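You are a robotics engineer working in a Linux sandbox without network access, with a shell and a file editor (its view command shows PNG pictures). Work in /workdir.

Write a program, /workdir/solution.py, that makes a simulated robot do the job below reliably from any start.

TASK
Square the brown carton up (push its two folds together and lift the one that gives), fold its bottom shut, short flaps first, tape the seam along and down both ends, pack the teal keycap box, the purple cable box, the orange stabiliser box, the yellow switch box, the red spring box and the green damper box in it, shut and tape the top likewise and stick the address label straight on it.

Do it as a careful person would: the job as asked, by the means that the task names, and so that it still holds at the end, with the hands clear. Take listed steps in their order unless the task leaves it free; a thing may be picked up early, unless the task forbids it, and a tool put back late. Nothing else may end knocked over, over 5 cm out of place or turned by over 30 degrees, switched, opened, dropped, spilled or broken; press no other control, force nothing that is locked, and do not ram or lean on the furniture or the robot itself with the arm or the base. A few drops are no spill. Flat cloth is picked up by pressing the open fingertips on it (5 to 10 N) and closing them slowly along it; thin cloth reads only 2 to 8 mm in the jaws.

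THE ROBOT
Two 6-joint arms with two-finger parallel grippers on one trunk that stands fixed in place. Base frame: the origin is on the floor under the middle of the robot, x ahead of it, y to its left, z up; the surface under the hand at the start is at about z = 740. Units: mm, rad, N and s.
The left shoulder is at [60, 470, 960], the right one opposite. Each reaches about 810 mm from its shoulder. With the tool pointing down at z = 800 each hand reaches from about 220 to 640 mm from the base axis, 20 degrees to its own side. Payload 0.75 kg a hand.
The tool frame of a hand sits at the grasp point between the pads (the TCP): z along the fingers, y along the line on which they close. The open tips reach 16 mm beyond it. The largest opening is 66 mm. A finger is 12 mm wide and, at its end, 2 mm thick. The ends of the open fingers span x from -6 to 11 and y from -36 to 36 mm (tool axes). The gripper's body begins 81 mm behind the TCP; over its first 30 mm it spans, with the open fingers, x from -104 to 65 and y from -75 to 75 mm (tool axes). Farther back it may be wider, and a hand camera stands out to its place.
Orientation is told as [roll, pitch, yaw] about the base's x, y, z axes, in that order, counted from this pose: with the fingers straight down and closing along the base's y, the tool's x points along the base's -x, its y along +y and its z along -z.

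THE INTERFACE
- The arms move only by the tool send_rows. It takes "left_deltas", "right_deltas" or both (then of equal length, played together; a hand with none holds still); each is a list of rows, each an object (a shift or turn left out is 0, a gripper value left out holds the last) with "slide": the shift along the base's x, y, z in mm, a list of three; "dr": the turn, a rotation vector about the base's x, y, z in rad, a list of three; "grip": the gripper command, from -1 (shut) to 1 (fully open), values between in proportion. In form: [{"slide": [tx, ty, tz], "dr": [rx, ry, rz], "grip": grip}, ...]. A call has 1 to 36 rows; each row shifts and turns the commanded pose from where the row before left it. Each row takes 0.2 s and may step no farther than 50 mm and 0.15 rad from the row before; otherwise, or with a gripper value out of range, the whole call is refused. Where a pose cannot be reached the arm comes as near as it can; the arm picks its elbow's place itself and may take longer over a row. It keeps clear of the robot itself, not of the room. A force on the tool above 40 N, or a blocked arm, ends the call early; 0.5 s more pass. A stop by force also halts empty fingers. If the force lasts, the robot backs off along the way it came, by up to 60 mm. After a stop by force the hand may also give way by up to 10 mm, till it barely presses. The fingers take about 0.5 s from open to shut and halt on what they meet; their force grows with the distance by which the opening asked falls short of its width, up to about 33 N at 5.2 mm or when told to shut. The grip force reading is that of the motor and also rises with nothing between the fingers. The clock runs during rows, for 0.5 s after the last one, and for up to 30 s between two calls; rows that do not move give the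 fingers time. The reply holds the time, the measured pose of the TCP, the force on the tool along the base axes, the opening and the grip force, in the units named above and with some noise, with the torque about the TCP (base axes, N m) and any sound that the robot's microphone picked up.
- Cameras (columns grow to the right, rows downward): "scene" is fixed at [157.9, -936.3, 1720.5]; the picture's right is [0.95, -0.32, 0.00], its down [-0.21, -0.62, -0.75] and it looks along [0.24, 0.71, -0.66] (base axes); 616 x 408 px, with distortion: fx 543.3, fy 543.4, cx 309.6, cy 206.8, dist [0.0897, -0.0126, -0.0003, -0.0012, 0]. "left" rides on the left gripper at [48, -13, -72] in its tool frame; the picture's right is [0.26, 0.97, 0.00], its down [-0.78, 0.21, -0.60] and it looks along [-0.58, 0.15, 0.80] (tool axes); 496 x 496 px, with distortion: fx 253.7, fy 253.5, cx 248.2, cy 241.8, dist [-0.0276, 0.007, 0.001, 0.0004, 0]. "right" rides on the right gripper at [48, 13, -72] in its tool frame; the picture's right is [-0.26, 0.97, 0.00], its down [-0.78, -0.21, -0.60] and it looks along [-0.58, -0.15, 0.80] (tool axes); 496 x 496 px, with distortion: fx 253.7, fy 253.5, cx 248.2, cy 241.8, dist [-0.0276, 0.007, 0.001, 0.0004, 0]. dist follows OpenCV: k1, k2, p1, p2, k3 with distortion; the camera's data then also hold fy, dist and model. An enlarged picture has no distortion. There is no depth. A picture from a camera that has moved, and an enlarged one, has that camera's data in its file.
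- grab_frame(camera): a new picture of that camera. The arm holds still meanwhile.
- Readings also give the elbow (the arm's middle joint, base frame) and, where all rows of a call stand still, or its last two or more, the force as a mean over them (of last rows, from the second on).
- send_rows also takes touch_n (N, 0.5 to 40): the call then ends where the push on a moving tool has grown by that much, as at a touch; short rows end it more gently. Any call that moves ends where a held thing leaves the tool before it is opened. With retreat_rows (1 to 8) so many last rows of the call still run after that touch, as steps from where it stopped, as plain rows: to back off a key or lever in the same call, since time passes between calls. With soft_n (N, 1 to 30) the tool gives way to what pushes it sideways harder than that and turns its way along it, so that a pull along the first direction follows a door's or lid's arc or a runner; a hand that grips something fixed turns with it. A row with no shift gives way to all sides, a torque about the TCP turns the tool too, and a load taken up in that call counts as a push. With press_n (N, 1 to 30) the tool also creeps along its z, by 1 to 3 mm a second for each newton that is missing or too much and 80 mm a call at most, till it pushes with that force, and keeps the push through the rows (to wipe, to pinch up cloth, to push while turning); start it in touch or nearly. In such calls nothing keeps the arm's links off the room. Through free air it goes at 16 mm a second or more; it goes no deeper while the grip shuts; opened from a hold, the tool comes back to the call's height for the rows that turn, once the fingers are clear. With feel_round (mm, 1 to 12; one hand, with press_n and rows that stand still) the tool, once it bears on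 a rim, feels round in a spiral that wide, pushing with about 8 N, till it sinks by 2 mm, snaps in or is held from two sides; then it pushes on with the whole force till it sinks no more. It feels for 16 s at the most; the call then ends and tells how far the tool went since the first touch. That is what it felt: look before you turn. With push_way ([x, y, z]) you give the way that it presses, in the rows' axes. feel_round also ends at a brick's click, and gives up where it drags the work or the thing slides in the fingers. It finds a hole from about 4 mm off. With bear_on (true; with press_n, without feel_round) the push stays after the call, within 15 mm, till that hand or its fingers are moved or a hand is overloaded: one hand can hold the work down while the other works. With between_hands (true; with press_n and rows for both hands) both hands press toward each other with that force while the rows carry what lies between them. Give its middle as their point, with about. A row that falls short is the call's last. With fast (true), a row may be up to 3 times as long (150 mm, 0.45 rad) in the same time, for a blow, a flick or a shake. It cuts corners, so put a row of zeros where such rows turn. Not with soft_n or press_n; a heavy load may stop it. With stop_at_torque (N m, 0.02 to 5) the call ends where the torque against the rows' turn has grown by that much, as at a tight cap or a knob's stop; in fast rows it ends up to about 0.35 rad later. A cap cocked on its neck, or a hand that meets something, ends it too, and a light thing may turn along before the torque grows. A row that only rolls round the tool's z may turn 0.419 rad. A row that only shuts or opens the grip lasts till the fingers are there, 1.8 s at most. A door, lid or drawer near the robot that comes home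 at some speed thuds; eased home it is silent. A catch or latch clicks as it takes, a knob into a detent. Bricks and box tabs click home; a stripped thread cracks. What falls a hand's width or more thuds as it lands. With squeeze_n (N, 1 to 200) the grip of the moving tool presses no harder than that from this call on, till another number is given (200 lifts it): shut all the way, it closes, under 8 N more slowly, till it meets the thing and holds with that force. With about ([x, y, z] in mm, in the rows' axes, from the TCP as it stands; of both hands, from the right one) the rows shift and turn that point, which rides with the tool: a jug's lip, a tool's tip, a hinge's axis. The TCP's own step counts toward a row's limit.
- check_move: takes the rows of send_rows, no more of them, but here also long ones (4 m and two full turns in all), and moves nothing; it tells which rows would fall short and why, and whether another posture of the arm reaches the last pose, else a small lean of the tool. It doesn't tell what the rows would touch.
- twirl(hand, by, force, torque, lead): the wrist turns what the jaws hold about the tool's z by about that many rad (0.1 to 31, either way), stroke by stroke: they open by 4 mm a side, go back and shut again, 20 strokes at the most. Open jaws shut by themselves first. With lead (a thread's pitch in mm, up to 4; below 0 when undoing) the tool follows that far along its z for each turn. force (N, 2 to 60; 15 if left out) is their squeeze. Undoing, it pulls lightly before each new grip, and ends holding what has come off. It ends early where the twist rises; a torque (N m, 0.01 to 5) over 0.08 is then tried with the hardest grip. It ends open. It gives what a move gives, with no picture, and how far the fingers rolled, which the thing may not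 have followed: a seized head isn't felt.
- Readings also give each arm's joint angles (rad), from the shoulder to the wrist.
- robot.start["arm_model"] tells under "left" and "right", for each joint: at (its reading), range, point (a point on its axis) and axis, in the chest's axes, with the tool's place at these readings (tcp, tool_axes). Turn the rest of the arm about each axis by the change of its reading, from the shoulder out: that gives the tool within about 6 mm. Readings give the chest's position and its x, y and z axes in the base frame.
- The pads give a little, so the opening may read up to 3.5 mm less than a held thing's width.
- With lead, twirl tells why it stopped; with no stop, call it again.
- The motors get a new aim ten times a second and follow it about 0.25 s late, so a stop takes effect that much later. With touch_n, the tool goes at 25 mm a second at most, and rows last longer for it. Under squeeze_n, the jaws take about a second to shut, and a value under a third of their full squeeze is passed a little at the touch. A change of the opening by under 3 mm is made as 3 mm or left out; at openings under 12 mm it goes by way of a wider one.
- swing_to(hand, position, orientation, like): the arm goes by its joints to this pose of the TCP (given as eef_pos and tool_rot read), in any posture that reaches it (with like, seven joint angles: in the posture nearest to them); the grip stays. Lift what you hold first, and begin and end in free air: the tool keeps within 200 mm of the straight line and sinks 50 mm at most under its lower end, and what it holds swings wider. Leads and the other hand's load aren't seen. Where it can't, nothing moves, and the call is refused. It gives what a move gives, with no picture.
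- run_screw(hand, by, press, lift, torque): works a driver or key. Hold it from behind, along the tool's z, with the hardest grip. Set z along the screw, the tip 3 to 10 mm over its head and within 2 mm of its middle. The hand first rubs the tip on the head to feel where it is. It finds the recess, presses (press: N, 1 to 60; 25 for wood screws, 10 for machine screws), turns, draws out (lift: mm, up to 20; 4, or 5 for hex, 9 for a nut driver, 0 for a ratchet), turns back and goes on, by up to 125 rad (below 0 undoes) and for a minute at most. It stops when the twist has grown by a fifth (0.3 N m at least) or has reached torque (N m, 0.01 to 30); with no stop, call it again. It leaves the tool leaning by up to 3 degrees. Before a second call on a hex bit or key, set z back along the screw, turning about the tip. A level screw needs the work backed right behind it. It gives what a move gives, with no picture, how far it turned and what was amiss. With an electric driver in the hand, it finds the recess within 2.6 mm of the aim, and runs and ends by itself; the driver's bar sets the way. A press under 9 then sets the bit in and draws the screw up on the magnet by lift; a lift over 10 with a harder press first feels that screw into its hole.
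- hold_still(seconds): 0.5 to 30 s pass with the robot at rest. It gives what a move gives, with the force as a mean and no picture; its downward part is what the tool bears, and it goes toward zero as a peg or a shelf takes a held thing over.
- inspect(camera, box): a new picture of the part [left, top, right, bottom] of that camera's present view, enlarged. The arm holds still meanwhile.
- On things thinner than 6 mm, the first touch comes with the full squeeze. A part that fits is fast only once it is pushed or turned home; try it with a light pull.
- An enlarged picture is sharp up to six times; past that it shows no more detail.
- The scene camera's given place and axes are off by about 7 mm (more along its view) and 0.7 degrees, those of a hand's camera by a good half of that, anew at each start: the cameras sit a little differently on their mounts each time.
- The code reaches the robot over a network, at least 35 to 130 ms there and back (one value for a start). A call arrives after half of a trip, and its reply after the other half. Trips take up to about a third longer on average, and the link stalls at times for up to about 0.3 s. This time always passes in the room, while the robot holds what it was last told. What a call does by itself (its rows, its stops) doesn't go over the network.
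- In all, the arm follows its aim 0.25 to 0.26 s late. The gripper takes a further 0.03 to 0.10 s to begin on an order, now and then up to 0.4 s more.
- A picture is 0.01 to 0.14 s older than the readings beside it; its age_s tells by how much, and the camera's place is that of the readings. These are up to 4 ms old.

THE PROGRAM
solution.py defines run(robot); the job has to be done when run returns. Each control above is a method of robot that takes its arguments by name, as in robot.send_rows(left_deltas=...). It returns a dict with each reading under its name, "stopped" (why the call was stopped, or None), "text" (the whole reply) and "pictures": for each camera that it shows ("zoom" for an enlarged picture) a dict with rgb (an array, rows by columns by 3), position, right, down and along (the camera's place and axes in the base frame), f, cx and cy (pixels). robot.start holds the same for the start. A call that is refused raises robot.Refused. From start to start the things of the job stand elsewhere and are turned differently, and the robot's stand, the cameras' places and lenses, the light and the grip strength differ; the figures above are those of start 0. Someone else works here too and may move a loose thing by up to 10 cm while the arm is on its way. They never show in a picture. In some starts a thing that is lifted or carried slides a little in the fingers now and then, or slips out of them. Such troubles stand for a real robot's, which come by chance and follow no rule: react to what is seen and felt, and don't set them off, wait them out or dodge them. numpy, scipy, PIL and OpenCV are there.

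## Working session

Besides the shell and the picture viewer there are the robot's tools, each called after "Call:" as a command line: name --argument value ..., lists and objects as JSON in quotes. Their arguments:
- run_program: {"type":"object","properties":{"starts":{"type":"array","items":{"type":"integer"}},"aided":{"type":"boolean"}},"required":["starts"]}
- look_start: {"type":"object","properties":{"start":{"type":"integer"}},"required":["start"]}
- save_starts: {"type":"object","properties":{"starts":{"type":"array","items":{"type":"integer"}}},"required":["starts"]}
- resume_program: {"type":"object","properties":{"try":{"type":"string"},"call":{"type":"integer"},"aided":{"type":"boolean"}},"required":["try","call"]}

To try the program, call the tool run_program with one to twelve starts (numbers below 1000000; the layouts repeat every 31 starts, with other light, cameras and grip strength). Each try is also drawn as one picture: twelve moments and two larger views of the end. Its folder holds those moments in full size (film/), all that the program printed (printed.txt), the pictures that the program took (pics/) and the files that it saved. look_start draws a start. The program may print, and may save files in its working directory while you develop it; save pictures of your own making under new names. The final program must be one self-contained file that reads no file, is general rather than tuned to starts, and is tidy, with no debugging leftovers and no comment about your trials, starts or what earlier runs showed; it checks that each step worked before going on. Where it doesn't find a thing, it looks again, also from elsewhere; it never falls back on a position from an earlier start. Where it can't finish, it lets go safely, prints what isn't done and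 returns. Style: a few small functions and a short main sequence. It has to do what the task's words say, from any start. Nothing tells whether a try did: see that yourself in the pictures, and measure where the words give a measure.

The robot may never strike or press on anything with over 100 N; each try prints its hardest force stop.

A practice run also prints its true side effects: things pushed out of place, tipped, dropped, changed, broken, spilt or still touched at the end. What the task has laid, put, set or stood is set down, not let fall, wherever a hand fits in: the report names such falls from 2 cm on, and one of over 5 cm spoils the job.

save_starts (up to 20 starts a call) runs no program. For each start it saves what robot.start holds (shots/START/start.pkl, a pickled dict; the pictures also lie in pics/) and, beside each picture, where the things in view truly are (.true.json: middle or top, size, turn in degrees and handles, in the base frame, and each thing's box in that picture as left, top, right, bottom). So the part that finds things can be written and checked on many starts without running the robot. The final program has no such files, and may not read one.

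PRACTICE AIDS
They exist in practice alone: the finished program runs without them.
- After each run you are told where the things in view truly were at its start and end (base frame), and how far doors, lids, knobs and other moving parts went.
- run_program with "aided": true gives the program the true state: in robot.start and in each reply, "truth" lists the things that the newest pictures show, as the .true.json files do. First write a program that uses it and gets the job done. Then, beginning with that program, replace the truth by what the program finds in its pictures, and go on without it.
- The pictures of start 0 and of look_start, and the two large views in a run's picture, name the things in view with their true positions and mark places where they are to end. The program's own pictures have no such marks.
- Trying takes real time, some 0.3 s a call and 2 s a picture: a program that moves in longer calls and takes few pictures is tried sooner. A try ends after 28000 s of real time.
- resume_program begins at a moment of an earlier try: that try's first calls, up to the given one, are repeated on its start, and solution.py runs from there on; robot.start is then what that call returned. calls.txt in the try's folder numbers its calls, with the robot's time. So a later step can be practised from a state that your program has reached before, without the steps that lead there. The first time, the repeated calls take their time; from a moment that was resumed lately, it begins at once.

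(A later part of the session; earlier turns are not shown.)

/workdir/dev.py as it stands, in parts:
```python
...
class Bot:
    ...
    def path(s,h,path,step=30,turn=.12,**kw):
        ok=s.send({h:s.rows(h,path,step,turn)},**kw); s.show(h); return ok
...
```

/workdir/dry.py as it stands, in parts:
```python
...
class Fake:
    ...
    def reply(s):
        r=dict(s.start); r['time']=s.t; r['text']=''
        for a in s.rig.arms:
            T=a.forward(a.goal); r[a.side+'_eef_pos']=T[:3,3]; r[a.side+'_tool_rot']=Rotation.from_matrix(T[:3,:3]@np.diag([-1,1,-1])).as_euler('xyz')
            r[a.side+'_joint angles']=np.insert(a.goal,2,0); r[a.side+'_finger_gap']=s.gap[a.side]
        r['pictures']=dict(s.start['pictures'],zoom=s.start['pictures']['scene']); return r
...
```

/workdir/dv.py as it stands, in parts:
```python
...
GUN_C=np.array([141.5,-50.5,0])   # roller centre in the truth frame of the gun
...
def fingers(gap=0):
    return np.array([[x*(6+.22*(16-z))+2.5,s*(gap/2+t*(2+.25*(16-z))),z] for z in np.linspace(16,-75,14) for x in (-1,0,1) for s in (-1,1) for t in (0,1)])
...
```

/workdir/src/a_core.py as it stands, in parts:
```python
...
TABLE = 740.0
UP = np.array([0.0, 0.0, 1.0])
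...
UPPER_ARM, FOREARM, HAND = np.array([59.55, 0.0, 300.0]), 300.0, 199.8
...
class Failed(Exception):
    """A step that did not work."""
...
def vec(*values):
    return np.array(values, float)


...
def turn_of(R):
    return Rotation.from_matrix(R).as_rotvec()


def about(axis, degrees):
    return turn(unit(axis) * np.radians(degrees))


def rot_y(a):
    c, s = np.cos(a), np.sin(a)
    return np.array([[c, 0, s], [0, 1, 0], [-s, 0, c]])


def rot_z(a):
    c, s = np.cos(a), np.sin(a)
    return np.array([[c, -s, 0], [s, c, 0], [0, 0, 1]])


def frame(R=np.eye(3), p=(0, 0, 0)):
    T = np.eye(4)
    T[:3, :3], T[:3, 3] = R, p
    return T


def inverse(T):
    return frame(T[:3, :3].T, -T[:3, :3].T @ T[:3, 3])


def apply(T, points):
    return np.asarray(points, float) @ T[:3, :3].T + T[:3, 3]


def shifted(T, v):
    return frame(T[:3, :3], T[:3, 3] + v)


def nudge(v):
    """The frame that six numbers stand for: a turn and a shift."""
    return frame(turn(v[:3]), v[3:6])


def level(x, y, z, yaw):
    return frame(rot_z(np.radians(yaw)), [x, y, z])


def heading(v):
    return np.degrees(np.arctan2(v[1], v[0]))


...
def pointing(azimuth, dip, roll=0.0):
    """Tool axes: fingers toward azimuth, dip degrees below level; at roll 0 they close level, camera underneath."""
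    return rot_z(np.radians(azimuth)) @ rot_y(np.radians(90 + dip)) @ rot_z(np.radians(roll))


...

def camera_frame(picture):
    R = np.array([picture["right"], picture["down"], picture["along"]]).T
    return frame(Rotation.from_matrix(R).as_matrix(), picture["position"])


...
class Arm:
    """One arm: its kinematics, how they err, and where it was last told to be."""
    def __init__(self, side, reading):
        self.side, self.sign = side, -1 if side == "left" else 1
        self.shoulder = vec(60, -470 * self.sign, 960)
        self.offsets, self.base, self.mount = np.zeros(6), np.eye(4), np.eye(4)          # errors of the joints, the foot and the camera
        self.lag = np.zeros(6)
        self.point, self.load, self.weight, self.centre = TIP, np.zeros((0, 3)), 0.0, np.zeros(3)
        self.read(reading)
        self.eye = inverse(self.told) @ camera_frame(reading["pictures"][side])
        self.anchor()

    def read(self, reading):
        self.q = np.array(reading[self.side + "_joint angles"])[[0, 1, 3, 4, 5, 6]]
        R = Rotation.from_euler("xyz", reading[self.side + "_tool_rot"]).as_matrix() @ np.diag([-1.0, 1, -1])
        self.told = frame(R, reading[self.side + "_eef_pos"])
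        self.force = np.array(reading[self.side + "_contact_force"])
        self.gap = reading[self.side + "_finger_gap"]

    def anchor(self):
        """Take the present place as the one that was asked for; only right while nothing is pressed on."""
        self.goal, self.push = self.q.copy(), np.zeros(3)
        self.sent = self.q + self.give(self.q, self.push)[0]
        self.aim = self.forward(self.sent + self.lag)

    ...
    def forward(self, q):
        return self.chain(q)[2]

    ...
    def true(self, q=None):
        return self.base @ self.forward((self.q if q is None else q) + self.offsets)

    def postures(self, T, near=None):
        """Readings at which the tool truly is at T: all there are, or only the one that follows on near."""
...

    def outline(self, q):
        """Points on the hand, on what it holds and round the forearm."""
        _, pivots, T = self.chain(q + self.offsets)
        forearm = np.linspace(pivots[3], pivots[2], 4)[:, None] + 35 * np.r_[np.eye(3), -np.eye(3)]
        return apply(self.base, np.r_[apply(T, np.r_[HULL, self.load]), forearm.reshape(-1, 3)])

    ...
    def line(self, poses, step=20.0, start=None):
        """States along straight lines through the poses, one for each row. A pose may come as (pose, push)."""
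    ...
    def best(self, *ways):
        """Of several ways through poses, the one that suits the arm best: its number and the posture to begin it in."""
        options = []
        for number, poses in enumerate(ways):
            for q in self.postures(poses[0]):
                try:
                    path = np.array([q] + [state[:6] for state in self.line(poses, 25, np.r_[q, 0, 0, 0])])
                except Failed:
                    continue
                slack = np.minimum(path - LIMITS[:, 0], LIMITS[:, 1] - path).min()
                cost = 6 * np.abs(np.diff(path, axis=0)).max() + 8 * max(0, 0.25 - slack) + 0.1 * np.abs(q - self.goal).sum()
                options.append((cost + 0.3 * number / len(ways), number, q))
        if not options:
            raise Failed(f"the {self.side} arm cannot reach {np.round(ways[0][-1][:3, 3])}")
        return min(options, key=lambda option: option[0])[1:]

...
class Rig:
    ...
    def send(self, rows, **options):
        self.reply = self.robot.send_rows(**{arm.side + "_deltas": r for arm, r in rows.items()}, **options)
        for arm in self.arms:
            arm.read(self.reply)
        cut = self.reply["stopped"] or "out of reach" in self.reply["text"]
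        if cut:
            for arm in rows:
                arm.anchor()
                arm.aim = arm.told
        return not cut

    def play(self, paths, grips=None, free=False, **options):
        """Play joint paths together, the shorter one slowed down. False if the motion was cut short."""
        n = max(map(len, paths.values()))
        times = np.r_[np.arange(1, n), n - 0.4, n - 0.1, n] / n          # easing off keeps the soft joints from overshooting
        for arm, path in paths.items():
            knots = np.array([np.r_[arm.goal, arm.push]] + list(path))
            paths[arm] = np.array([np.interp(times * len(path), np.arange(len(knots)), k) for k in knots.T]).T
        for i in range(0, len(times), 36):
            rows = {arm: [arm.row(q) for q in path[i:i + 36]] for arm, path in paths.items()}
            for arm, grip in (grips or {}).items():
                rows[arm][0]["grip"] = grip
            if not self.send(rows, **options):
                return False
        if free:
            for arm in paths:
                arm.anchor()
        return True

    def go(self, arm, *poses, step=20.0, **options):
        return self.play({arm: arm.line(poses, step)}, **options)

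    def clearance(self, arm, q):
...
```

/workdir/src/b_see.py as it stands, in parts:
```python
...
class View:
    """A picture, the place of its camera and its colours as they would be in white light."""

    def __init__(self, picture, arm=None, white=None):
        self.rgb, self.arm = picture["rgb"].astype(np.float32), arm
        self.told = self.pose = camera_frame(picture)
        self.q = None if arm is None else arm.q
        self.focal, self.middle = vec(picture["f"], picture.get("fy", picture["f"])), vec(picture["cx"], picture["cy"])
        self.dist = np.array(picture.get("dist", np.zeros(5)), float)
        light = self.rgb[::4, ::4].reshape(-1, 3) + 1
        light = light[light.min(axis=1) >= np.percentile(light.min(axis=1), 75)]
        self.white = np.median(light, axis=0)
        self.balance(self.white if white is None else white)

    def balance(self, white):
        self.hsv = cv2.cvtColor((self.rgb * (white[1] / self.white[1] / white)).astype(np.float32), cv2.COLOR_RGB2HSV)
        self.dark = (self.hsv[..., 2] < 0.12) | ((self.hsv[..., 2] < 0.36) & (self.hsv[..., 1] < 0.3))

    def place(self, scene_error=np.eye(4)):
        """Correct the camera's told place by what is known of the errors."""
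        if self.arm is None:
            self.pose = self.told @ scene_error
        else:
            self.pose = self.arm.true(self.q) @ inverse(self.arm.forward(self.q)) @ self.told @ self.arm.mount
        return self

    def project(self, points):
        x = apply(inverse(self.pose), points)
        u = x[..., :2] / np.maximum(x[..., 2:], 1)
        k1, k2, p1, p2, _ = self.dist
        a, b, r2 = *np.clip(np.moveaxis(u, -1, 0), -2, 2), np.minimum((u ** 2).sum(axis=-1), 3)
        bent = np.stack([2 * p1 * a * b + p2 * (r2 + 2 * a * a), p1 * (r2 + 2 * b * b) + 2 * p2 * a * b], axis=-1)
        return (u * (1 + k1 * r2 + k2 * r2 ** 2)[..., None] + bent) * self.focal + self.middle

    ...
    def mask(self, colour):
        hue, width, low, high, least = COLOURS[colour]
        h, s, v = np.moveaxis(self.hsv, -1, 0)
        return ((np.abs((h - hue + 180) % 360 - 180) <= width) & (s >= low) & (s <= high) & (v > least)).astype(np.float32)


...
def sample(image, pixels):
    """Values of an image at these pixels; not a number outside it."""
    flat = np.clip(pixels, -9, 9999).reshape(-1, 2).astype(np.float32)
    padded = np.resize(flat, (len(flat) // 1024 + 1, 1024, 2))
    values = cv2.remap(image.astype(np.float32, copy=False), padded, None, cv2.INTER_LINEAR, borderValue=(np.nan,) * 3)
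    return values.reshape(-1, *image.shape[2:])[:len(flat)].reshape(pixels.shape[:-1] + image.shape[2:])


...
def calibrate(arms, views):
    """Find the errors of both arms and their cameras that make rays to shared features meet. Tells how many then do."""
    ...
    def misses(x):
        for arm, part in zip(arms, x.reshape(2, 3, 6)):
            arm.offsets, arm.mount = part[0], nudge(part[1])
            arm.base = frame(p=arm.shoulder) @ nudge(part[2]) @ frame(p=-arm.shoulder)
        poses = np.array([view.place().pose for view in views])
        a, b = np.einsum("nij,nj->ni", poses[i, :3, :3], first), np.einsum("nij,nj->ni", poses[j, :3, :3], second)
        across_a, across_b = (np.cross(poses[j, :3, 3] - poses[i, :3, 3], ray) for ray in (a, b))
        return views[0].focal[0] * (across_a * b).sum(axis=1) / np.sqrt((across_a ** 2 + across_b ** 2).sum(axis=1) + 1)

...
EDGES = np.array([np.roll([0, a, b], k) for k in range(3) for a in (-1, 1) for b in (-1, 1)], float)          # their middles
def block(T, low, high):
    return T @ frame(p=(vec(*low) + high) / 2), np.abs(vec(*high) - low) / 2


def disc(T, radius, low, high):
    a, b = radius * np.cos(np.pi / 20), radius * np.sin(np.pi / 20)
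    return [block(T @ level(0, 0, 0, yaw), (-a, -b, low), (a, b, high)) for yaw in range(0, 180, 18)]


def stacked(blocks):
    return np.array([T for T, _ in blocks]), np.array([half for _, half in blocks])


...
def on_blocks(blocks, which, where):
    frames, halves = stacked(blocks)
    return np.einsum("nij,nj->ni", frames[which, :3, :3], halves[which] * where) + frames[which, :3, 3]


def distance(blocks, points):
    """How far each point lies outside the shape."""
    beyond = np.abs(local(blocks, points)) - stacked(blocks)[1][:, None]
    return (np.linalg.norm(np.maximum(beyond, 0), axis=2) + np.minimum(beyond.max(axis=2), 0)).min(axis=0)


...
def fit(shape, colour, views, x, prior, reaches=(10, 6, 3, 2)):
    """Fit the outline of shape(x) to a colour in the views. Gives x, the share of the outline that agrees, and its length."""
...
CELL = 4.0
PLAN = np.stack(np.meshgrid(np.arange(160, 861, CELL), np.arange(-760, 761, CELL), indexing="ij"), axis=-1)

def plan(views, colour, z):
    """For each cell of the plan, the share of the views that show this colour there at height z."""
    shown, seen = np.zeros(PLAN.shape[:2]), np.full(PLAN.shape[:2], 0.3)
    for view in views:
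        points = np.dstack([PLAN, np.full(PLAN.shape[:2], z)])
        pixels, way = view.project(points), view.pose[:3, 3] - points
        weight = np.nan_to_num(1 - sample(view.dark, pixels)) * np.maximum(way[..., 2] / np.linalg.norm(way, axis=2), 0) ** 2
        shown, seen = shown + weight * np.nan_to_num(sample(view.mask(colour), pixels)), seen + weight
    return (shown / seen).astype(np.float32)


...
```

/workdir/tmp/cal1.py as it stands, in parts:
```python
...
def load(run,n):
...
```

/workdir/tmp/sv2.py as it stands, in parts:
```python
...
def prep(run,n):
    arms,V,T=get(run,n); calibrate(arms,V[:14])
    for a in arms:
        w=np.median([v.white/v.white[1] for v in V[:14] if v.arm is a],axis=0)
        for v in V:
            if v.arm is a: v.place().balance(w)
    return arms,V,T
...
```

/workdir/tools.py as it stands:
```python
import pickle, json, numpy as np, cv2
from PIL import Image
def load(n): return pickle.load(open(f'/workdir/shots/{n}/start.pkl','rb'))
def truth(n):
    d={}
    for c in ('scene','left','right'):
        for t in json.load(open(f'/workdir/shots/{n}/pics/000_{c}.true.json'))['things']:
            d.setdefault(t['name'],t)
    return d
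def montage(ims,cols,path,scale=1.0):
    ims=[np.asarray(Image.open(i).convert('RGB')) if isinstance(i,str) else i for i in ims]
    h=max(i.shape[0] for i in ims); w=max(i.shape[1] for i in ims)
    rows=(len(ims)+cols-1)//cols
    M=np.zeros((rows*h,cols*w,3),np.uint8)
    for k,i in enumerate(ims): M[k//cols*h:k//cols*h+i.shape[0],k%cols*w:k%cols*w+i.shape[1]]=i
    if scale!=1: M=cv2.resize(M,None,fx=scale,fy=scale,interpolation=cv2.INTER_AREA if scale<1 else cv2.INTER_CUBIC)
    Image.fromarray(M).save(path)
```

View /workdir/runs/045_start0/film.png

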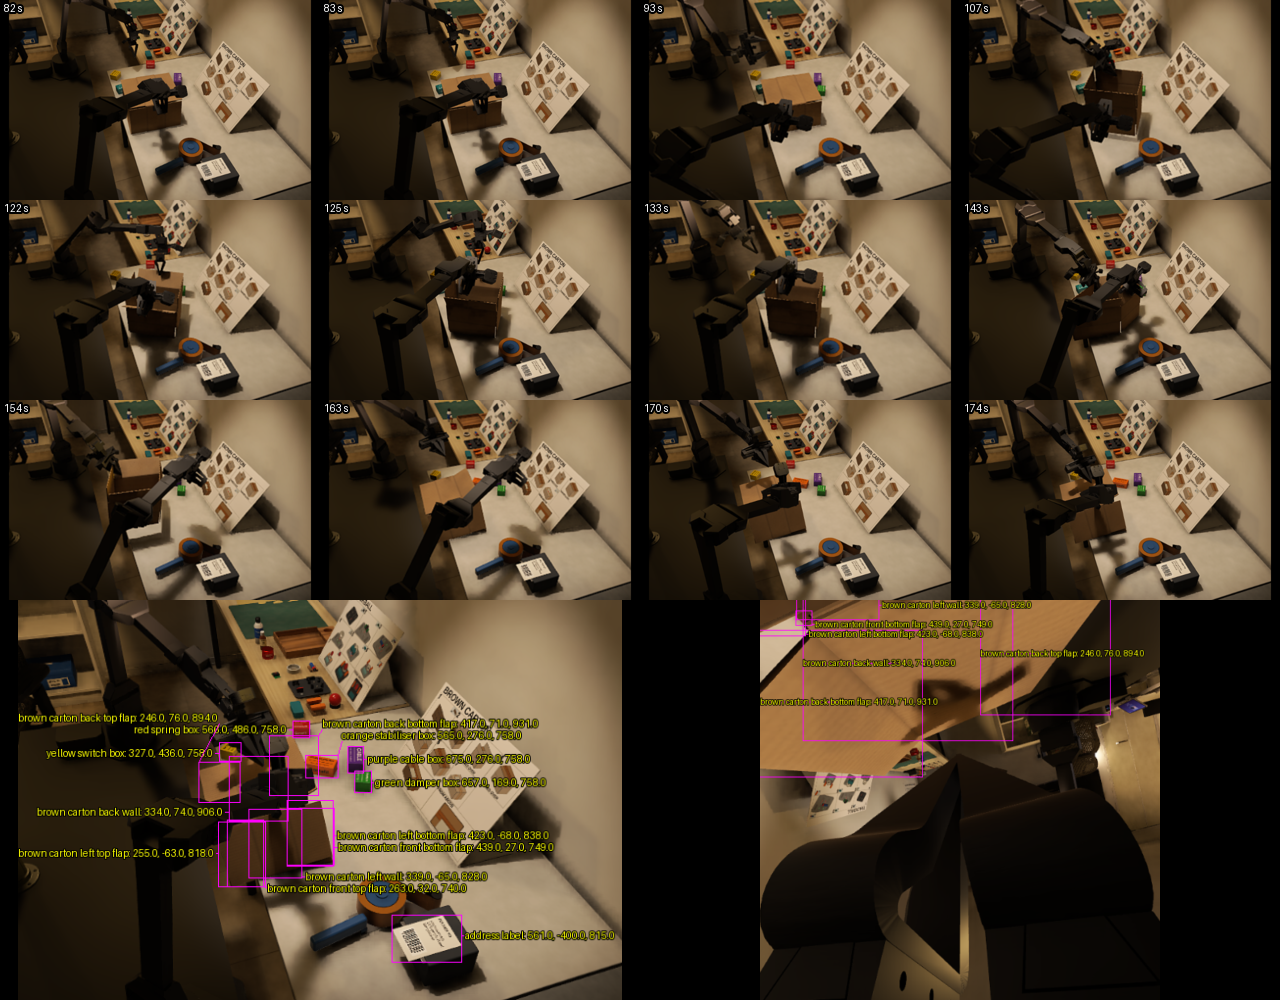

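```bash
cd /workdir; df -h . | tail -1; grep -l "drag\|press" runs/0[01]*_start0/solution.py; cat runs/015_start0/solution.py; cut -c1-130 runs/015_start0/printed.txt | head -30; python3 - <<'E'
import pickle,sys
from dv import *
log=pickle.load(open('/workdir/runs/054_start0/log.pkl','rb')); H=pickle.loads(log[max(log)])[2]['H']
print(H); Hi=inverse(H); print(Hi[:3,3]+GUN_C, np.degrees(turn_of(Hi[:3,:3]@pointing(0,40,180).T)))
E
grep -n "gripper\|label" runs/062_start0/*.txt | head; ls runs/062_start0
```

```text
/dev/vda        252G  2.2G   79G   3% /
runs/007_start0/solution.py
runs/010_start0/solution.py
runs/011_start0/solution.py
import sys; sys.path.insert(0,'/workdir')
from dv import *
def run(robot):
    b=Dev(robot,'011'); L,R=b.arms
    b.pic('scene'); c=b.thing('brown carton'); C=frame(about(UP,c['yaw']+90),[*c['centre'][:2],0])
    Q=C[:3,:3]; Y=Q[:,1]
    P=lambda y,z,x=0: apply(C,[x,y,z])
    RL=lambda d: Q@pointing(-90,d,-90); RR=lambda d: Q@pointing(90,d)
    zl,zr=741,745
    dist=lambda: print('   dist',np.linalg.norm(apply(L.true(),TIP)-apply(R.true(),TIP)).round(1))
    b.play({L:L.swing(tip_at(P(130,790),RL(55))),R:R.swing(tip_at(P(-290,790),RR(55)))},free=True)
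    b.play({L:L.line([(tip_at(P(130,zl),RL(55)),[0,0,-6])],10),R:R.line([tip_at(P(-290,zr),RR(55))],10)})
    b.play({L:L.line([(tip_at(P(117,zl),RL(55)),-8*Y-6*UP)],4),R:R.line([(tip_at(P(-279,zr),RR(55)),8*Y)],4)}); dist()
    for f in (8,13,18,23,28):
        b.play({L:L.line([(tip_at(P(117,zl),RL(55)),-f*Y-(6+f/8)*UP)],4),R:R.line([(tip_at(P(-277,zr+30),RR(55)),f*Y)],4)}); dist()
        b.pic('scene'); b.state()
        if (b.thing('brown carton left wall') or b.thing('brown carton right wall'))['now']>4: break
    def arc(t): return P(-115-160*np.cos(D(t))-3,743+160*np.sin(D(t))-min(t/4,15))
    for t,dl,dr in ((25,55,50),(45,50,45),(70,45,35),(90,43,30)):
        b.play({L:L.line([(tip_at(P(117,zl),RL(dl)),-3*Y-3*UP)],8),R:R.line([(tip_at(arc(t),RR(dr)),3*Y)],8)}); dist()
        b.pic('scene'); b.state()
    b.play({L:L.line([(tip_at(P(117,zl),RL(43)),-1*Y)],8),R:R.line([tip_at(arc(t),RR(35)) for t in (75,60,45)],8)})
    b.pic('scene'); b.state()
resumed at 9.2 9.2
t12.3 l tip [431. 215. 789.] err [-1. -1. -1.] F [ 0. -1.  1.] gap 0.0
t12.3 r tip [ 410. -200.  789.] err [ 0.  3. -1.] F [1. 1. 3.] gap 0.0
t13.9 l tip [427. 221. 737.] err [-5.  4. -4.] F [-6.  2.  5.] gap 0.0
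t13.9 r tip [ 411. -204.  747.] err [ 1. -2.  2.] F [-2. -3.  8.] gap 0.0
t15.3 l tip [425. 204. 737.] err [-6.  0. -4.] F [-3.  4.  2.] gap 0.0
t15.3 r tip [ 408. -191.  746.] err [-2.  1.  1.] F [-5. -9. 10.] gap 0.0
   dist 395.3
t17.6 l tip [425. 201. 737.] err [-6. -3. -4.] F [-3.  6.  9.] gap 0.0
t17.6 r tip [ 407. -188.  777.] err [-3.  2.  2.] F [ 1. -6. -4.] gap 0.0
   dist 391.5
     bbf=0 bw=178 carton [426, 87, 750] yaw -93.0 tilt 4 lbf=0 ltf=0 lw=2 rbf=0
t18.7 l tip [424. 201. 737.] err [-7. -3. -4.] F [-4. 12.  6.] gap 0.0
t18.7 r tip [ 408. -187.  778.] err [-3.  3.  3.] F [ 0. -9. -5.] gap 0.0
   dist 390.5
     bbf=0 bw=173 carton [426, 88, 747] yaw -93.0 tilt 2 lbf=0 ltf=0 lw=6 rbf=0
t20.3 l tip [429. 206. 740.] err [-2.  2. -1.] F [ 6.  0. -6.] gap 0.0
t20.3 r tip [ 411. -178.  804.] err [-1. -3.  0.] F [ 0. -2. -5.] gap 0.0
   dist 390.1
     bw=173 carton [429, 93, 755] yaw -93.0 tilt 6 lbf=0 ltf=0 lw=6 rbf=0 rtf=0
t22.4 l tip [430. 207. 738.] err [-1.  3. -3.] F [2. 2. 3.] gap 0.0
t22.4 r tip [ 416. -146.  846.] err [ 3. -2.  1.] F [-0. -4. -2.] gap 0.0
   dist 369.3
     bbf=0 bw=140 carton [431, 93, 742] yaw -93.0 tilt 0 lbf=0 ltf=0 lw=39 rbf=0 rtf=0
t24.9 l tip [432. 211. 737.] err [ 1.  7. -4.] F [-1.  8.  4.] gap 0.0
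t24.9 r tip [427. -89. 889.] err [11. -4. 11.] F [ -4. -12.  14.] gap 0.0
   dist 336.7
     bw=115 carton [433, 98, 742] yaw -93.0 tilt 0 ftf=0 lbf=0 ltf=0 lw=64 rbf=0 rtf=0 rw=64
t27.0 l tip [426. 205. 737.] err [-5.  2. -4.] F [-3.  2.  2.] gap 0.0
t27.0 r tip [416. -31. 880.] err [-3.  0. -8.] F [-6. -6.  2.] gap 0.0
[[  0.6    0.05   0.8  117.86]
 [  0.02  -1.     0.05  40.33]
 [  0.8   -0.01  -0.6  150.86]
 [  0.     0.     0.     1.  ]]
[-50.81 -14.82  -4.46] [-2.71 -2.79  1.4 ]
calls.txt
film
film.png
log.pkl
pics
printed.txt
solution.py
```

```bash
cd /workdir; python3 - <<'E'
import sys; sys.path.insert(0,'/workdir/tmp')
from sv2 import *
ims=[]
for n in (2,12):
    arms,V,T=prep('065',n); t=T['blue tape gun']; G=level(*t['centre'],t['yaw'])
    g=np.stack(np.meshgrid(np.arange(80,-80,-.5),np.arange(-170,170,.5),indexing='ij'),-1)[...,::-1]
    for v in (V[15],):
      for z in (11,29):
        im=np.nan_to_num(sample(v.rgb,v.project(apply(G,np.dstack([g,np.full(g.shape[:2],z)]))))).astype(np.uint8).copy()
        for x in range(-160,161,20): im[::4,int((x+170)*2)]=(0,255,255) if x else (255,0,0)
        for y in range(-60,61,20): im[int((80-y)*2),::4]=(0,255,255) if y else (255,0,0)
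        ims.append(im)
    t=T['address label']; G=level(*t['centre'],t['yaw']+90); v=V[16]
    im=np.nan_to_num(sample(v.rgb,v.project(apply(G,np.dstack([g,np.full(g.shape[:2],0)]))))).astype(np.uint8).copy()
    for x in range(-160,161,20): im[::4,int((x+170)*2)]=(0,255,255) if x else (255,0,0)
    for y in range(-60,61,20): im[int((80-y)*2),::4]=(0,255,255) if y else (255,0,0)
    ims.append(im)
tools.montage(ims,3,'/workdir/tmp/m.png',.9)
E
```

```text
(no output)
```

View /workdir/tmp/m.png

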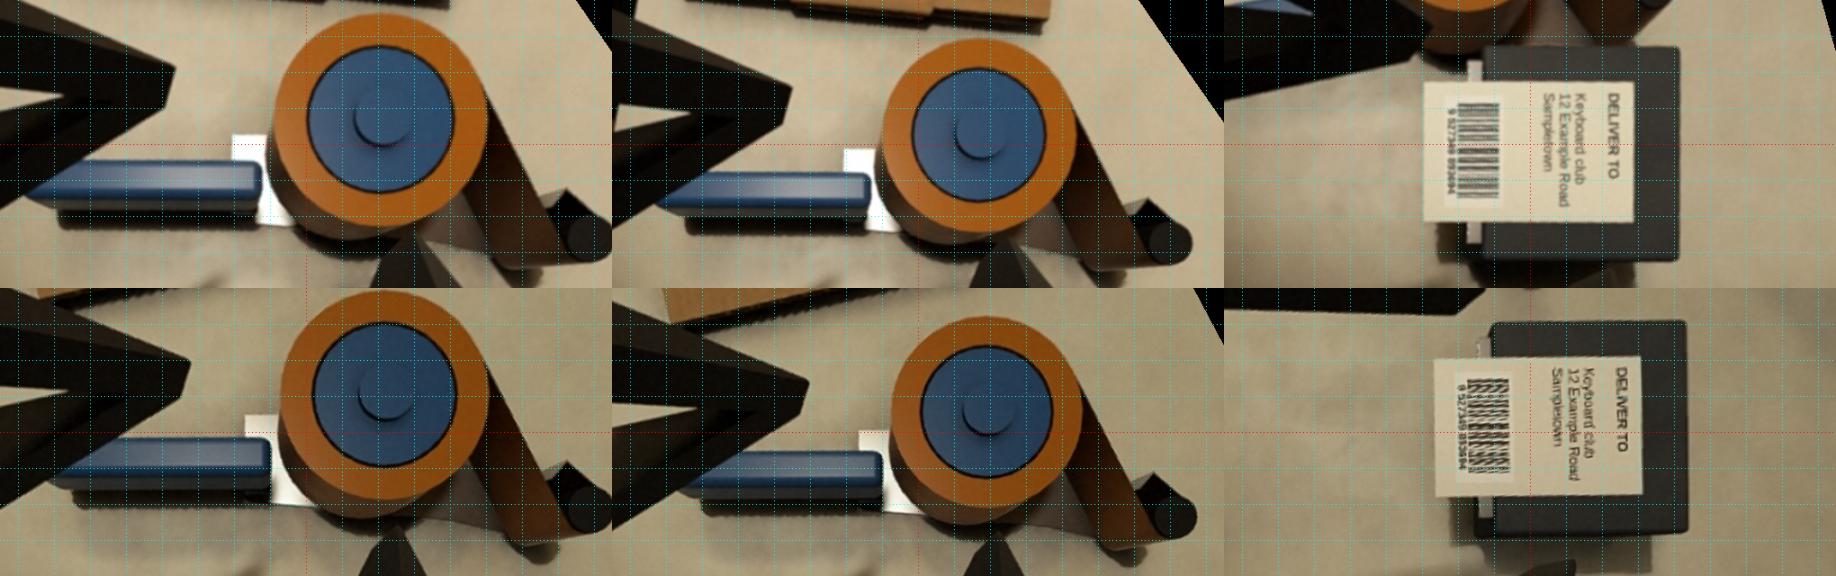

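```bash
cd /workdir; python3 - <<'E'
import re
s=open('src/a_core.py').read()
s=s.replace('''def nudge(v):''','''def backed(T, distance):
    """The pose of a tool drawn back along its fingers."""
    return shifted(T, -distance * T[:3, 2])


def nudge(v):''')
s=s.replace('''def camera_frame(picture):''','''def resample(knots, shares):
    """States at these shares of the way along a list of states."""
    return np.array([np.interp(shares, np.linspace(0, 1, len(knots)), column) for column in np.array(knots).T]).T


def camera_frame(picture):''')
s=s.replace('''        self.lag = np.zeros(6)
        self.point''','''        self.lag, self.white = np.zeros(6), None
        self.point''')
s=s.replace('''        for arm, path in paths.items():
            knots = np.array([np.r_[arm.goal, arm.push]] + list(path))
            paths[arm] = np.array([np.interp(times * len(path), np.arange(len(knots)), k) for k in knots.T]).T
''','''        paths = {arm: resample([np.r_[arm.goal, arm.push], *path], times) for arm, path in paths.items()}
''')
s=s.replace('''    def go(self, arm, *poses, step=20.0, **options):
        return self.play({arm: arm.line(poses, step)}, **options)
''','''    def together(self, ways, step=15.0, **options):
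        """Move the arms through their poses in step with each other."""
        paths = {arm: [np.r_[arm.goal, arm.push]] for arm in ways}
        for poses in zip(*ways.values()):
            parts = {arm: [paths[arm][-1]] + arm.line([pose], step, paths[arm][-1]) for arm, pose in zip(ways, poses)}
            shares = np.linspace(0, 1, max(map(len, parts.values())))[1:]
            for arm, part in parts.items():
                paths[arm].extend(resample(part, shares))
        if not self.play({arm: path[1:] for arm, path in paths.items()}, **options):
            raise Failed(f"a move was cut short: {self.reply['stopped'] or 'out of reach'}")

    def go(self, arm, *poses, step=15.0, **options):
        self.together({arm: poses}, step, **options)
''')
s=s.replace('''        for number, poses in enumerate(ways):
            for q in self.postures(poses[0]):''','''        ways = [[pose[0] if isinstance(pose, tuple) else pose for pose in poses] for poses in ways]
        for number, poses in enumerate(ways):
            for q in self.postures(poses[0]):''')
s=s.replace('''    def outline(self, q):''','''    def stretch(self, T):
        """How far the wrist is from the shoulder in this pose."""
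        return np.linalg.norm(backed(T, HAND)[:3, 3] - self.shoulder)

    def outline(self, q):''')
s=s.replace('''        arm.anchor()
        return self.go(arm, T, free=True)''','''        arm.anchor()
        self.go(arm, T, free=True)''')
open('src/a_core.py','w').write(s)

s=open('src/b_see.py').read()
s=s.replace('''    """A picture, the place of its camera and its colours as they would be in white light."""

    def __init__(self, picture, arm=None, white=None):
        self.rgb, self.arm = picture["rgb"].astype(np.float32), arm
        self.told = self.pose = camera_frame(picture)
        self.q = None if arm is None else arm.q
''','''    """A picture of a hand's camera, the place of that camera and the colours as they would be in white light."""

    def __init__(self, picture, arm):
        self.rgb, self.arm, self.q, self.told = picture["rgb"].astype(np.float32), arm, arm.q, camera_frame(picture)
''')
s=s.replace('''        self.balance(self.white if white is None else white)

    def balance(self, white):
''','''        self.balance()
        self.place()

    def balance(self):
        white = self.white if self.arm.white is None else self.arm.white
''')
a=s.index('    def place(self'); b=s.index('    def project(')
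s=s[:a]+'''    def place(self):
        """Correct the camera's told place by what is known of the arm's errors."""
        self.pose = self.arm.true(self.q) @ inverse(self.arm.forward(self.q)) @ self.told @ self.arm.mount
        return self.pose

'''+s[b:]
s=s.replace("poses = np.array([view.place().pose for view in views])","poses = np.array([view.place() for view in views])")
s=s.replace('''def stacked(blocks):''','''def placed(T, blocks):
    return [(T @ F, half) for F, half in blocks]


def stacked(blocks):''')
a=s.index('def plan(views')
s=s[:a]+'''def cells(z):
    return np.dstack([PLAN, np.full(PLAN.shape[:2], z)])


def around(point, radius):
    return np.linalg.norm(PLAN - point[:2], axis=2) < radius


def plan(views, colour, z):
    """For each cell of the plan, the share of the views that show this colour there at height z. Dark may be a finger."""
    shown, seen = np.zeros(PLAN.shape[:2]), np.full(PLAN.shape[:2], 0.3)
    for view in views:
        pixels, way = view.project(cells(z)), view.pose[:3, 3] - cells(z)
        weight = np.nan_to_num(1 - 0.8 * sample(view.dark, pixels)) * np.maximum(way[..., 2] / np.linalg.norm(way, axis=2), 0) ** 2
        shown, seen = shown + weight * np.nan_to_num(sample(view.mask(colour), pixels)), seen + weight
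    return (shown / seen).astype(np.float32)


def footprint(blocks, yaw):
    """A patch of cells round a shape that is turned by yaw: how far each lies outside it, seen from above."""
    n = int(max(np.linalg.norm(T[:2, 3]) + np.hypot(*half[:2]) for T, half in blocks) / CELL) + 6
    patch = np.stack(np.meshgrid(*[np.arange(-n, n + 1) * CELL] * 2, 0, indexing="ij"), axis=-1).reshape(-1, 3)
    return distance([(T, half + 999 * UP) for T, half in placed(level(0, 0, 0, yaw), blocks)], patch).reshape(2 * n + 1, -1)


def best_place(image, blocks, allowed, yaws):
    """Where on a plan a shape is filled best and its surroundings least: x, y and yaw."""
    found = []
    for yaw in yaws:
        beyond = footprint(blocks, yaw)
        inner, ring = beyond < 0, (beyond > 3) & (beyond < 16)
        score = cv2.filter2D(image, -1, inner / inner.sum() - 1.5 * ring / ring.sum(), borderType=cv2.BORDER_CONSTANT) + 3 * allowed
        found.append((score.max(), *PLAN.reshape(-1, 2)[score.argmax()], yaw))
    return max(found)[1:]


def table_top(views):
    """The cells of the plan that the white table covers."""
    white = ((plan(views, "white", TABLE) > 0.45) & (PLAN[..., 0] < 660)).astype(np.uint8)
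    _, labels, sizes, _ = cv2.connectedComponentsWithStats(cv2.morphologyEx(white, cv2.MORPH_OPEN, np.ones((3, 3))))
    pieces = np.isin(labels, 1 + np.flatnonzero(sizes[1:, 4] > 600))
    return cv2.fillConvexPoly(np.zeros_like(white), cv2.convexHull(cv2.findNonZero(pieces.astype(np.uint8))), 1) > 0
'''
open('src/b_see.py','w').write(s)
E
cat > src/c_things.py <<'E'
from b_see import *


# ---------------------------------------------------------------- the things of the job

HERE = np.eye(4)
BOXES = ("teal", "purple", "orange", "yellow", "red", "green")
ROLL, ROLLER = frame(p=(36.5, 8.5, 0)), frame(p=(141.5, -50.5, 0))          # on the tape gun, which points along x from its handle
HANDLE = [block(HERE, (-153, -28, -9), (-29, -6, 9)), block(HERE, (-153, -23, -14), (-29, -11, 14))]
THINGS = {name: (name, [(HERE, vec(45 if n < 3 else 27.5, 22.5, 18))], 18, 24) for n, name in enumerate(BOXES)}          # colour, shape,
THINGS["gun"] = ("blue", HANDLE + disc(ROLL, 36, 27, 29), 29, 48)                                # height of its middle and of its colour
THINGS["label"] = ("white", [(HERE, vec(57, 38, 0.2))], 75, 75)
THINGS["flat carton"] = ("card", [(HERE, vec(195, 126, 4))], 8, 10)
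BULK = {"gun": block(HERE, (-153, -63, -29), (154, 63, 32)), "label": block(HERE, (-57, -60, -75), (84, 60, 1))}
RIGHT, FAR, LEFT, NEAR = range(4)          # the carton's walls


def locate(name, views, allowed, base=TABLE):
    """The pose of a thing that lies level within the allowed cells, or None if the views do not show it."""
    colour, blocks, middle, top = THINGS[name]
    x, y, yaw = best_place(plan(views, colour, base + top), blocks, allowed, range(0, 360 if name == "gun" else 180, 6))
    fits = [fit(lambda p: placed(level(*p), blocks), colour, views, [x, y, base + middle, yaw + more], [10, 10, 3, 12], (14, 8, 4, 2))
            for more in ((0, 60, 120) if name in BOXES else (0,))]
    p, share, length = max(fits, key=lambda found: found[1])
    return (level(*p),share,length) if share > 0.1 and length > 25 else None


class Carton:
    """The carton as last seen. Its x runs along the seam, its y across, its z to the end that is worked on."""

    def __init__(self, flat):
        self.numbers = vec(*apply(flat, [-80, 0, 0])[:2], TABLE + 83, heading(flat[:3, 0]), 2.2, 0, 0, 0, 0)          # x, y, z, yaw,
        self.tilt, self.under = 90.0, 0.0                                          # angle between the walls, angles of the four flaps

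    def pose(self, p=None):
        return level(*(self.numbers if p is None else p)[:4]) @ frame(about([1, 0, 0], self.tilt))

    def blocks(self, p=None):
        p, blocks = self.numbers if p is None else p, []
        for side in range(4):
            W, (width, height) = wall(self.pose(p), side, p[4]), ((115, 48), (80, 44))[side % 2]
            blocks += [block(W, (-width, -3, -height), (width, 0, height)),
                       block(flap(W, side, p[5 + side]), (2 - width, -3, 0), (width - 2, 0, 80)),
                       block(flap(W @ frame(rot_y(np.pi)), side, self.under), (2 - width, -3, 0), (width - 2, 0, 80))]
        return blocks

    def bulk(self):
        blocks = self.blocks()
        corners = apply(inverse(self.pose()), np.concatenate([apply(T, EDGES * half) for T, half in blocks]))
        return block(self.pose(), corners.min(axis=0), corners.max(axis=0))


def wall(B, side, skew=90.0):
    """The middle of the inner face of a wall: x along it, y inward, z toward its flap."""
    across = 160 * rot_z(np.radians(skew))[:, 0]
    corners = [vec(-115, -80, 0), vec(115, -80, 0), vec(115, -80, 0) + across, vec(-115, -80, 0) + across]
    a, b = corners[side], corners[(side + 1) % 4]
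    return B @ level(*(a + b) / 2, heading(b - a))


def flap(W, side, angle):
    """The hinge of a wall's flap that is folded inward by angle: z runs out along the flap."""
    return W @ frame(about([1, 0, 0], -angle), (0, 0, (48, 44)[side % 2]))
E
cat > tmp/sv3.py <<'E'
import sys,pickle,time; sys.path.insert(0,'/workdir/src'); sys.path.insert(0,'/workdir')
from c_things import *
import tools
np.set_printoptions(precision=2,suppress=True,linewidth=220)
def prep(run,n):
    d=pickle.load(open(f'/workdir/runs/{run}_start{n}/data.pkl','rb')); arms={s:Arm(s,d['start']) for s in('left','right')}; V=[]
    for s in d['shots']:
        a=arms.get(s['cam'])
        if a: a.q=s['q'][a.side]; V.append(View(s['pic'],a))
    T={t['name']:t for s in d['shots'] for t in s['truth']}; arms=list(arms.values()); calibrate(arms,V[:14])
    for a in arms: a.white=np.median([v.white/v.white[1] for v in V[:14] if v.arm is a],axis=0)
    for v in V: v.balance(); v.place()
    return arms,V,T
def draw(v,blocks,im=None):
    im=v.rgb.astype(np.uint8).copy() if im is None else im
    w,wh,o=outline(blocks,v)
    for u in v.project(on_blocks(blocks,w,wh)): cv2.circle(im,tuple(np.round(u).astype(int)),0,(0,255,255),-1)
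    return im
if __name__=='__main__':
  ims=[]
  for n in (2,12,18):
    arms,V,T=prep('065',n); W=V[:14]; top=table_top(W); ims.append(np.dstack([plan(W,'white',740),top*.5,plan(W,'white',815)])[::-1,::-1]*255)
    print(n,PLAN[top].min(0),PLAN[top].max(0)); ok=np.maximum.accumulate(top)&(PLAN[...,0]<760)
    for name in THINGS:
        t=next(t for k,t in T.items() if name.split()[-1] in k.split() and 'flap' not in k and 'wall' not in k and 'inside' not in k); t0=time.time()
        for views in [W]+{'gun':[V[14:15]],'label':[V[15:16]]}.get(name,[]):
          r=locate(name,views,ok if len(views)>1 else around(np.array(t['centre']),130))
          c=np.array(t['centre'])
          if name=='flat carton': c=c+80*rot_z(np.radians(t['yaw']))[:,0]+6*UP
          if r: print('  ',name,(r[0][:3,3]-c).round(1),round((heading(r[0][:3,0])-t['yaw']+45)%90-45,1),round(heading(r[0][:3,0])-t['yaw']),'%.2f'%r[1],r[2],'%.1fs'%(time.time()-t0))
          else: print('  ',name,None)
  tools.montage([i.astype(np.uint8) for i in ims],3,'/workdir/tmp/m.png',1.5)
E
python3 tmp/sv3.py
```

```text
2 [ 236. -484.] [656. 580.]
   teal [ 0.3 -0.7  0.1] -0.1 -180 0.69 124 0.5s
   purple [ 0.5 -3.3  1.8] -0.5 179 0.83 196 0.5s
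   orange [ 2.  -2.8  1.3] -0.4 0 0.88 207 0.5s
   yellow [ 0.5 -0.4 -0.3] 0.2 0 0.83 118 0.5s
   red [ 1.7 -1.1  1.3] 0.5 181 0.93 135 0.5s
   green [ 2.8 -0.8  2. ] 0.3 0 0.96 129 0.5s
   gun [-2.9 -4.1  2.1] 0.3 0 0.73 250 0.9s
   gun [-1.4 -3.2  1.3] -0.3 0 0.77 60 1.4s
   label [-2.1 -5.6  2.5] -0.2 90 0.77 262 0.3s
   label [-2.5 -5.6  4.9] -0.2 90 1.00 83 0.4s
   flat carton [-4.2 -3.2  0.7] -1.1 179 0.61 610 0.4s
12 [ 192. -760.] [656. 528.]
   teal [-0.   0.5 -1. ] 0.7 181 0.69 154 0.5s
   purple [-2.3  2.6 -0.1] 0.1 180 0.84 133 0.5s
   orange [-0.3  1.1 -0.6] 0.3 180 0.83 171 0.5s
   yellow [-1.2  1.6 -1.1] 0.9 1 0.97 145 0.4s
   red [-0.8  2.5  0.1] 0.1 0 0.93 151 0.5s
   green [-1.   1.2 -0.6] 0.2 180 0.87 134 0.5s
   gun [1.6 3.  2.1] 1.2 1 0.69 266 0.9s
   gun [2.4 4.3 0.4] -1.5 -2 0.62 45 1.5s
   label [3.  2.9 1.6] 0.7 91 0.86 230 0.3s
   label [3.3 3.1 1.9] 0.7 91 1.00 76 0.4sTraceback (most recent call last):
  File "/workdir/tmp/sv3.py", line 25, in <module>
    t=next(t for k,t in T.items() if name.split()[-1] in k.split() and 'flap' not in k and 'wall' not in k and 'inside' not in k); t0=time.time()
StopIteration
```

View /workdir/tmp/m.png

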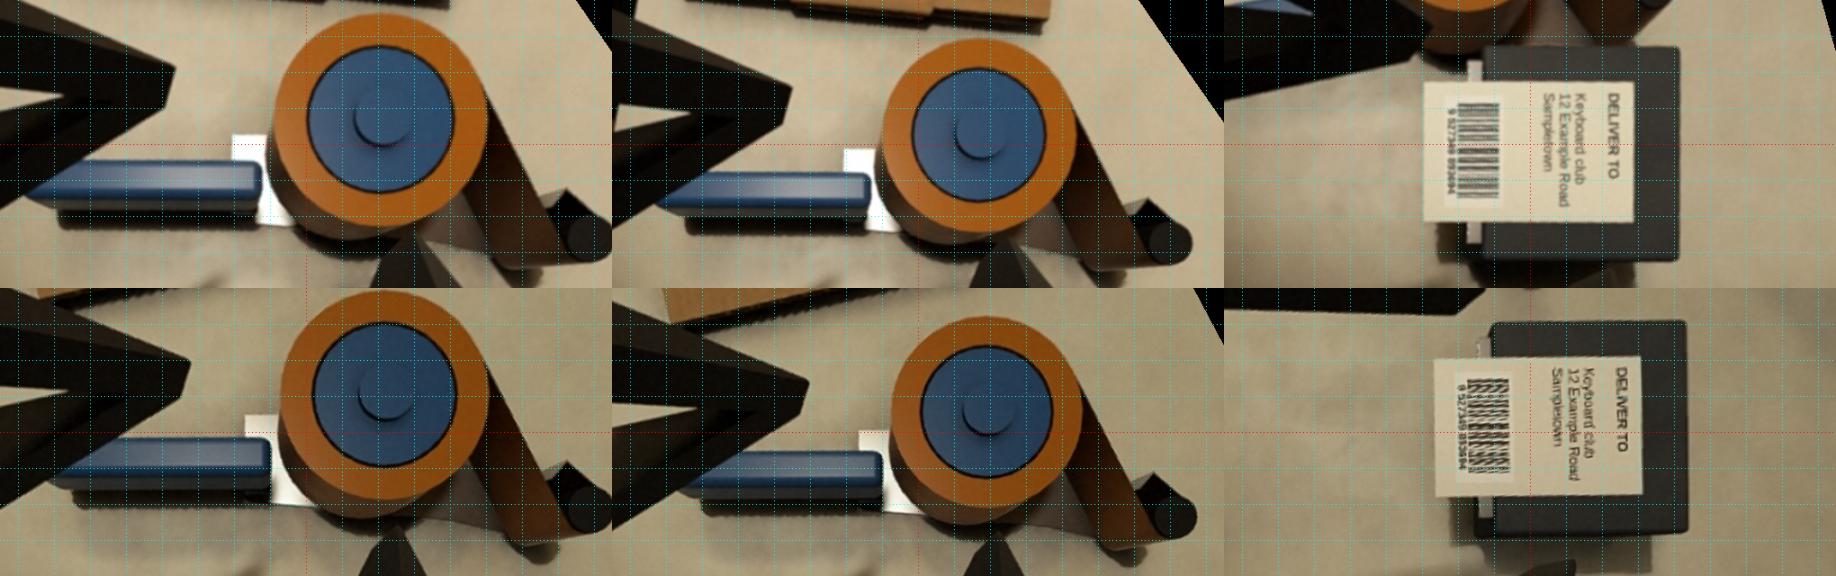

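```bash
cd /workdir; cat > tmp/sv4.py <<'E'
import sys; sys.path.insert(0,'/workdir/tmp')
from sv3 import *
ims=[]
for n in (2,12,18):
    arms,V,T=prep('065',n); W=V[:14]; top=table_top(W); T={**tools.truth(n),**T}
    print(n,PLAN[top].min(0),PLAN[top].max(0)); ok=np.maximum.accumulate(top)&(PLAN[...,0]<760)
    if n==18:
        for name in ('gun','label')+BOXES: r=locate(name,W,ok); print(name,r[0][:3,3],heading(r[0][:3,0]),r[1:])
    F,s,m=locate('flat carton',W,ok)
    t=T['brown carton']; F0=level(*t['centre'],t['yaw'])
    if F[:3,0]@F0[:3,0]<0: F=F@level(0,0,0,180)
    for FF in (F,F@level(0,0,0,180)):
        c=Carton(FF); t0=time.time()
        p,s,m=fit(c.blocks,'card',W,c.numbers,[10,10,3,5,.01,.01,.01,.01,.01]); print(p[:3]-[*t['centre'][:2],823],p[3]-t['yaw'],s,m,time.time()-t0)
    g=np.stack(np.meshgrid(np.arange(150,-150,-1.),np.arange(-220,220,1.),2,indexing='ij'),-1)[:,:,0][...,[1,0,2]]
    S=[]
    for v in W:
        u=v.project(apply(F,g)); c=sample(v.rgb/v.white,u); S.append(c)
    im=np.nan_to_num(np.nanmedian(S,0)); ims.append((im*250).clip(0,255))
    prof=im[...,0][np.r_[35:90,210:265]].mean(0); print(prof[220-50:220-20].round(2),'\n',prof[220+20:220+50].round(2))
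    c=Carton(F); c.numbers=fit(c.blocks,'card',W,c.numbers,[10,10,3,5,.01,.01,.01,.01,.01])[0]
    ims.append(draw(W[6],c.blocks())); ims.append(draw(W[3],c.blocks()))
tools.montage([i.astype(np.uint8) for i in ims],3,'/workdir/tmp/m.png',.9)
E
python3 tmp/sv4.py 2>&1 | grep -v Warn
```

```text
2 [ 236. -484.] [656. 580.]
[-0.99 -2.72  4.53] -0.9240545539615255 0.8258575197889182 1252 0.9498753547668457
[   9.66 -164.57    4.21] 179.19368237722819 0.5850923482849604 887 0.9289982318878174
[0.78 0.78 0.77 0.77 0.76 0.74 0.72 0.71 0.7  0.66 0.6  0.57 0.5  0.42 0.37 0.35 0.39 0.51 0.61 0.7  0.75 0.77 0.78 0.78 0.79 0.79 0.79 0.79 0.79 0.78] 
 [0.8  0.8  0.8  0.8  0.8  0.8  0.8  0.8  0.8  0.8  0.8  0.8  0.8  0.8  0.8  0.8  0.8  0.8  0.8  0.8  0.8  0.8  0.8  0.8  0.8  0.8  0.8  0.79 0.79 0.79]
12 [ 192. -760.] [656. 528.]
[0.92 2.06 1.79] 0.47385910575758317 0.900990099009901 1365 0.8520269393920898
[-152.46  -47.77   -2.43] 180.9682798497911 0.6448160535117057 964 0.9041848182678223
[0.71 0.7  0.69 0.67 0.65 0.64 0.61 0.55 0.46 0.35 0.34 0.37 0.41 0.46 0.54 0.61 0.66 0.7  0.72 0.73 0.74 0.74 0.74 0.74 0.74 0.74 0.74 0.74 0.74 0.74] 
 [0.74 0.74 0.74 0.75 0.75 0.75 0.76 0.76 0.76 0.76 0.76 0.76 0.76 0.76 0.77 0.77 0.77 0.76 0.76 0.77 0.77 0.77 0.77 0.77 0.77 0.77 0.77 0.77 0.77 0.77]
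18 [ 240. -700.] [656. 376.]
gun [ 458.4  -403.51  769.37] 8.007778961860225 (np.float64(0.5824468085106383), np.int64(219))
label [ 485.46 -564.04  815.01] 0.9428659274200123 (np.float64(0.8705357142857143), np.int64(195))
teal [307.28 228.24 757.3 ] 17.843989354859527 (np.float64(0.8037383177570093), np.int64(172))
purple [424.81 198.73 757.98] 23.391594259448162 (np.float64(0.9267241379310345), np.int64(215))
orange [ 628.67 -111.96  757.51] 153.13166540487526 (np.float64(0.9099099099099099), np.int64(202))
yellow [635.65 211.26 757.36] 18.327590704260366 (np.float64(0.8829787234042553), np.int64(166))
red [606.81 331.91 757.61] 83.69840420131555 (np.float64(0.9425287356321839), np.int64(164))
green [539.61 239.25 757.92] 17.927205009460874 (np.float64(0.9540229885057471), np.int64(166))
[ 0.66 -1.13  2.14] -0.2822587920665143 0.9055989583333334 1391 0.8708174228668213
[ -30.14 -158.77   -0.52] 180.20361174219278 0.5813034891375906 883 0.8479490280151367
[0.73 0.73 0.73 0.72 0.72 0.73 0.73 0.74 0.74 0.73 0.72 0.65 0.51 0.35 0.24 0.21 0.21 0.31 0.47 0.63 0.7  0.71 0.72 0.72 0.72 0.72 0.72 0.71 0.71 0.71] 
 [0.68 0.68 0.68 0.67 0.67 0.67 0.67 0.68 0.68 0.68 0.68 0.68 0.68 0.68 0.68 0.68 0.68 0.68 0.68 0.68 0.68 0.68 0.68 0.68 0.68 0.68 0.68 0.68 0.68 0.68]
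```

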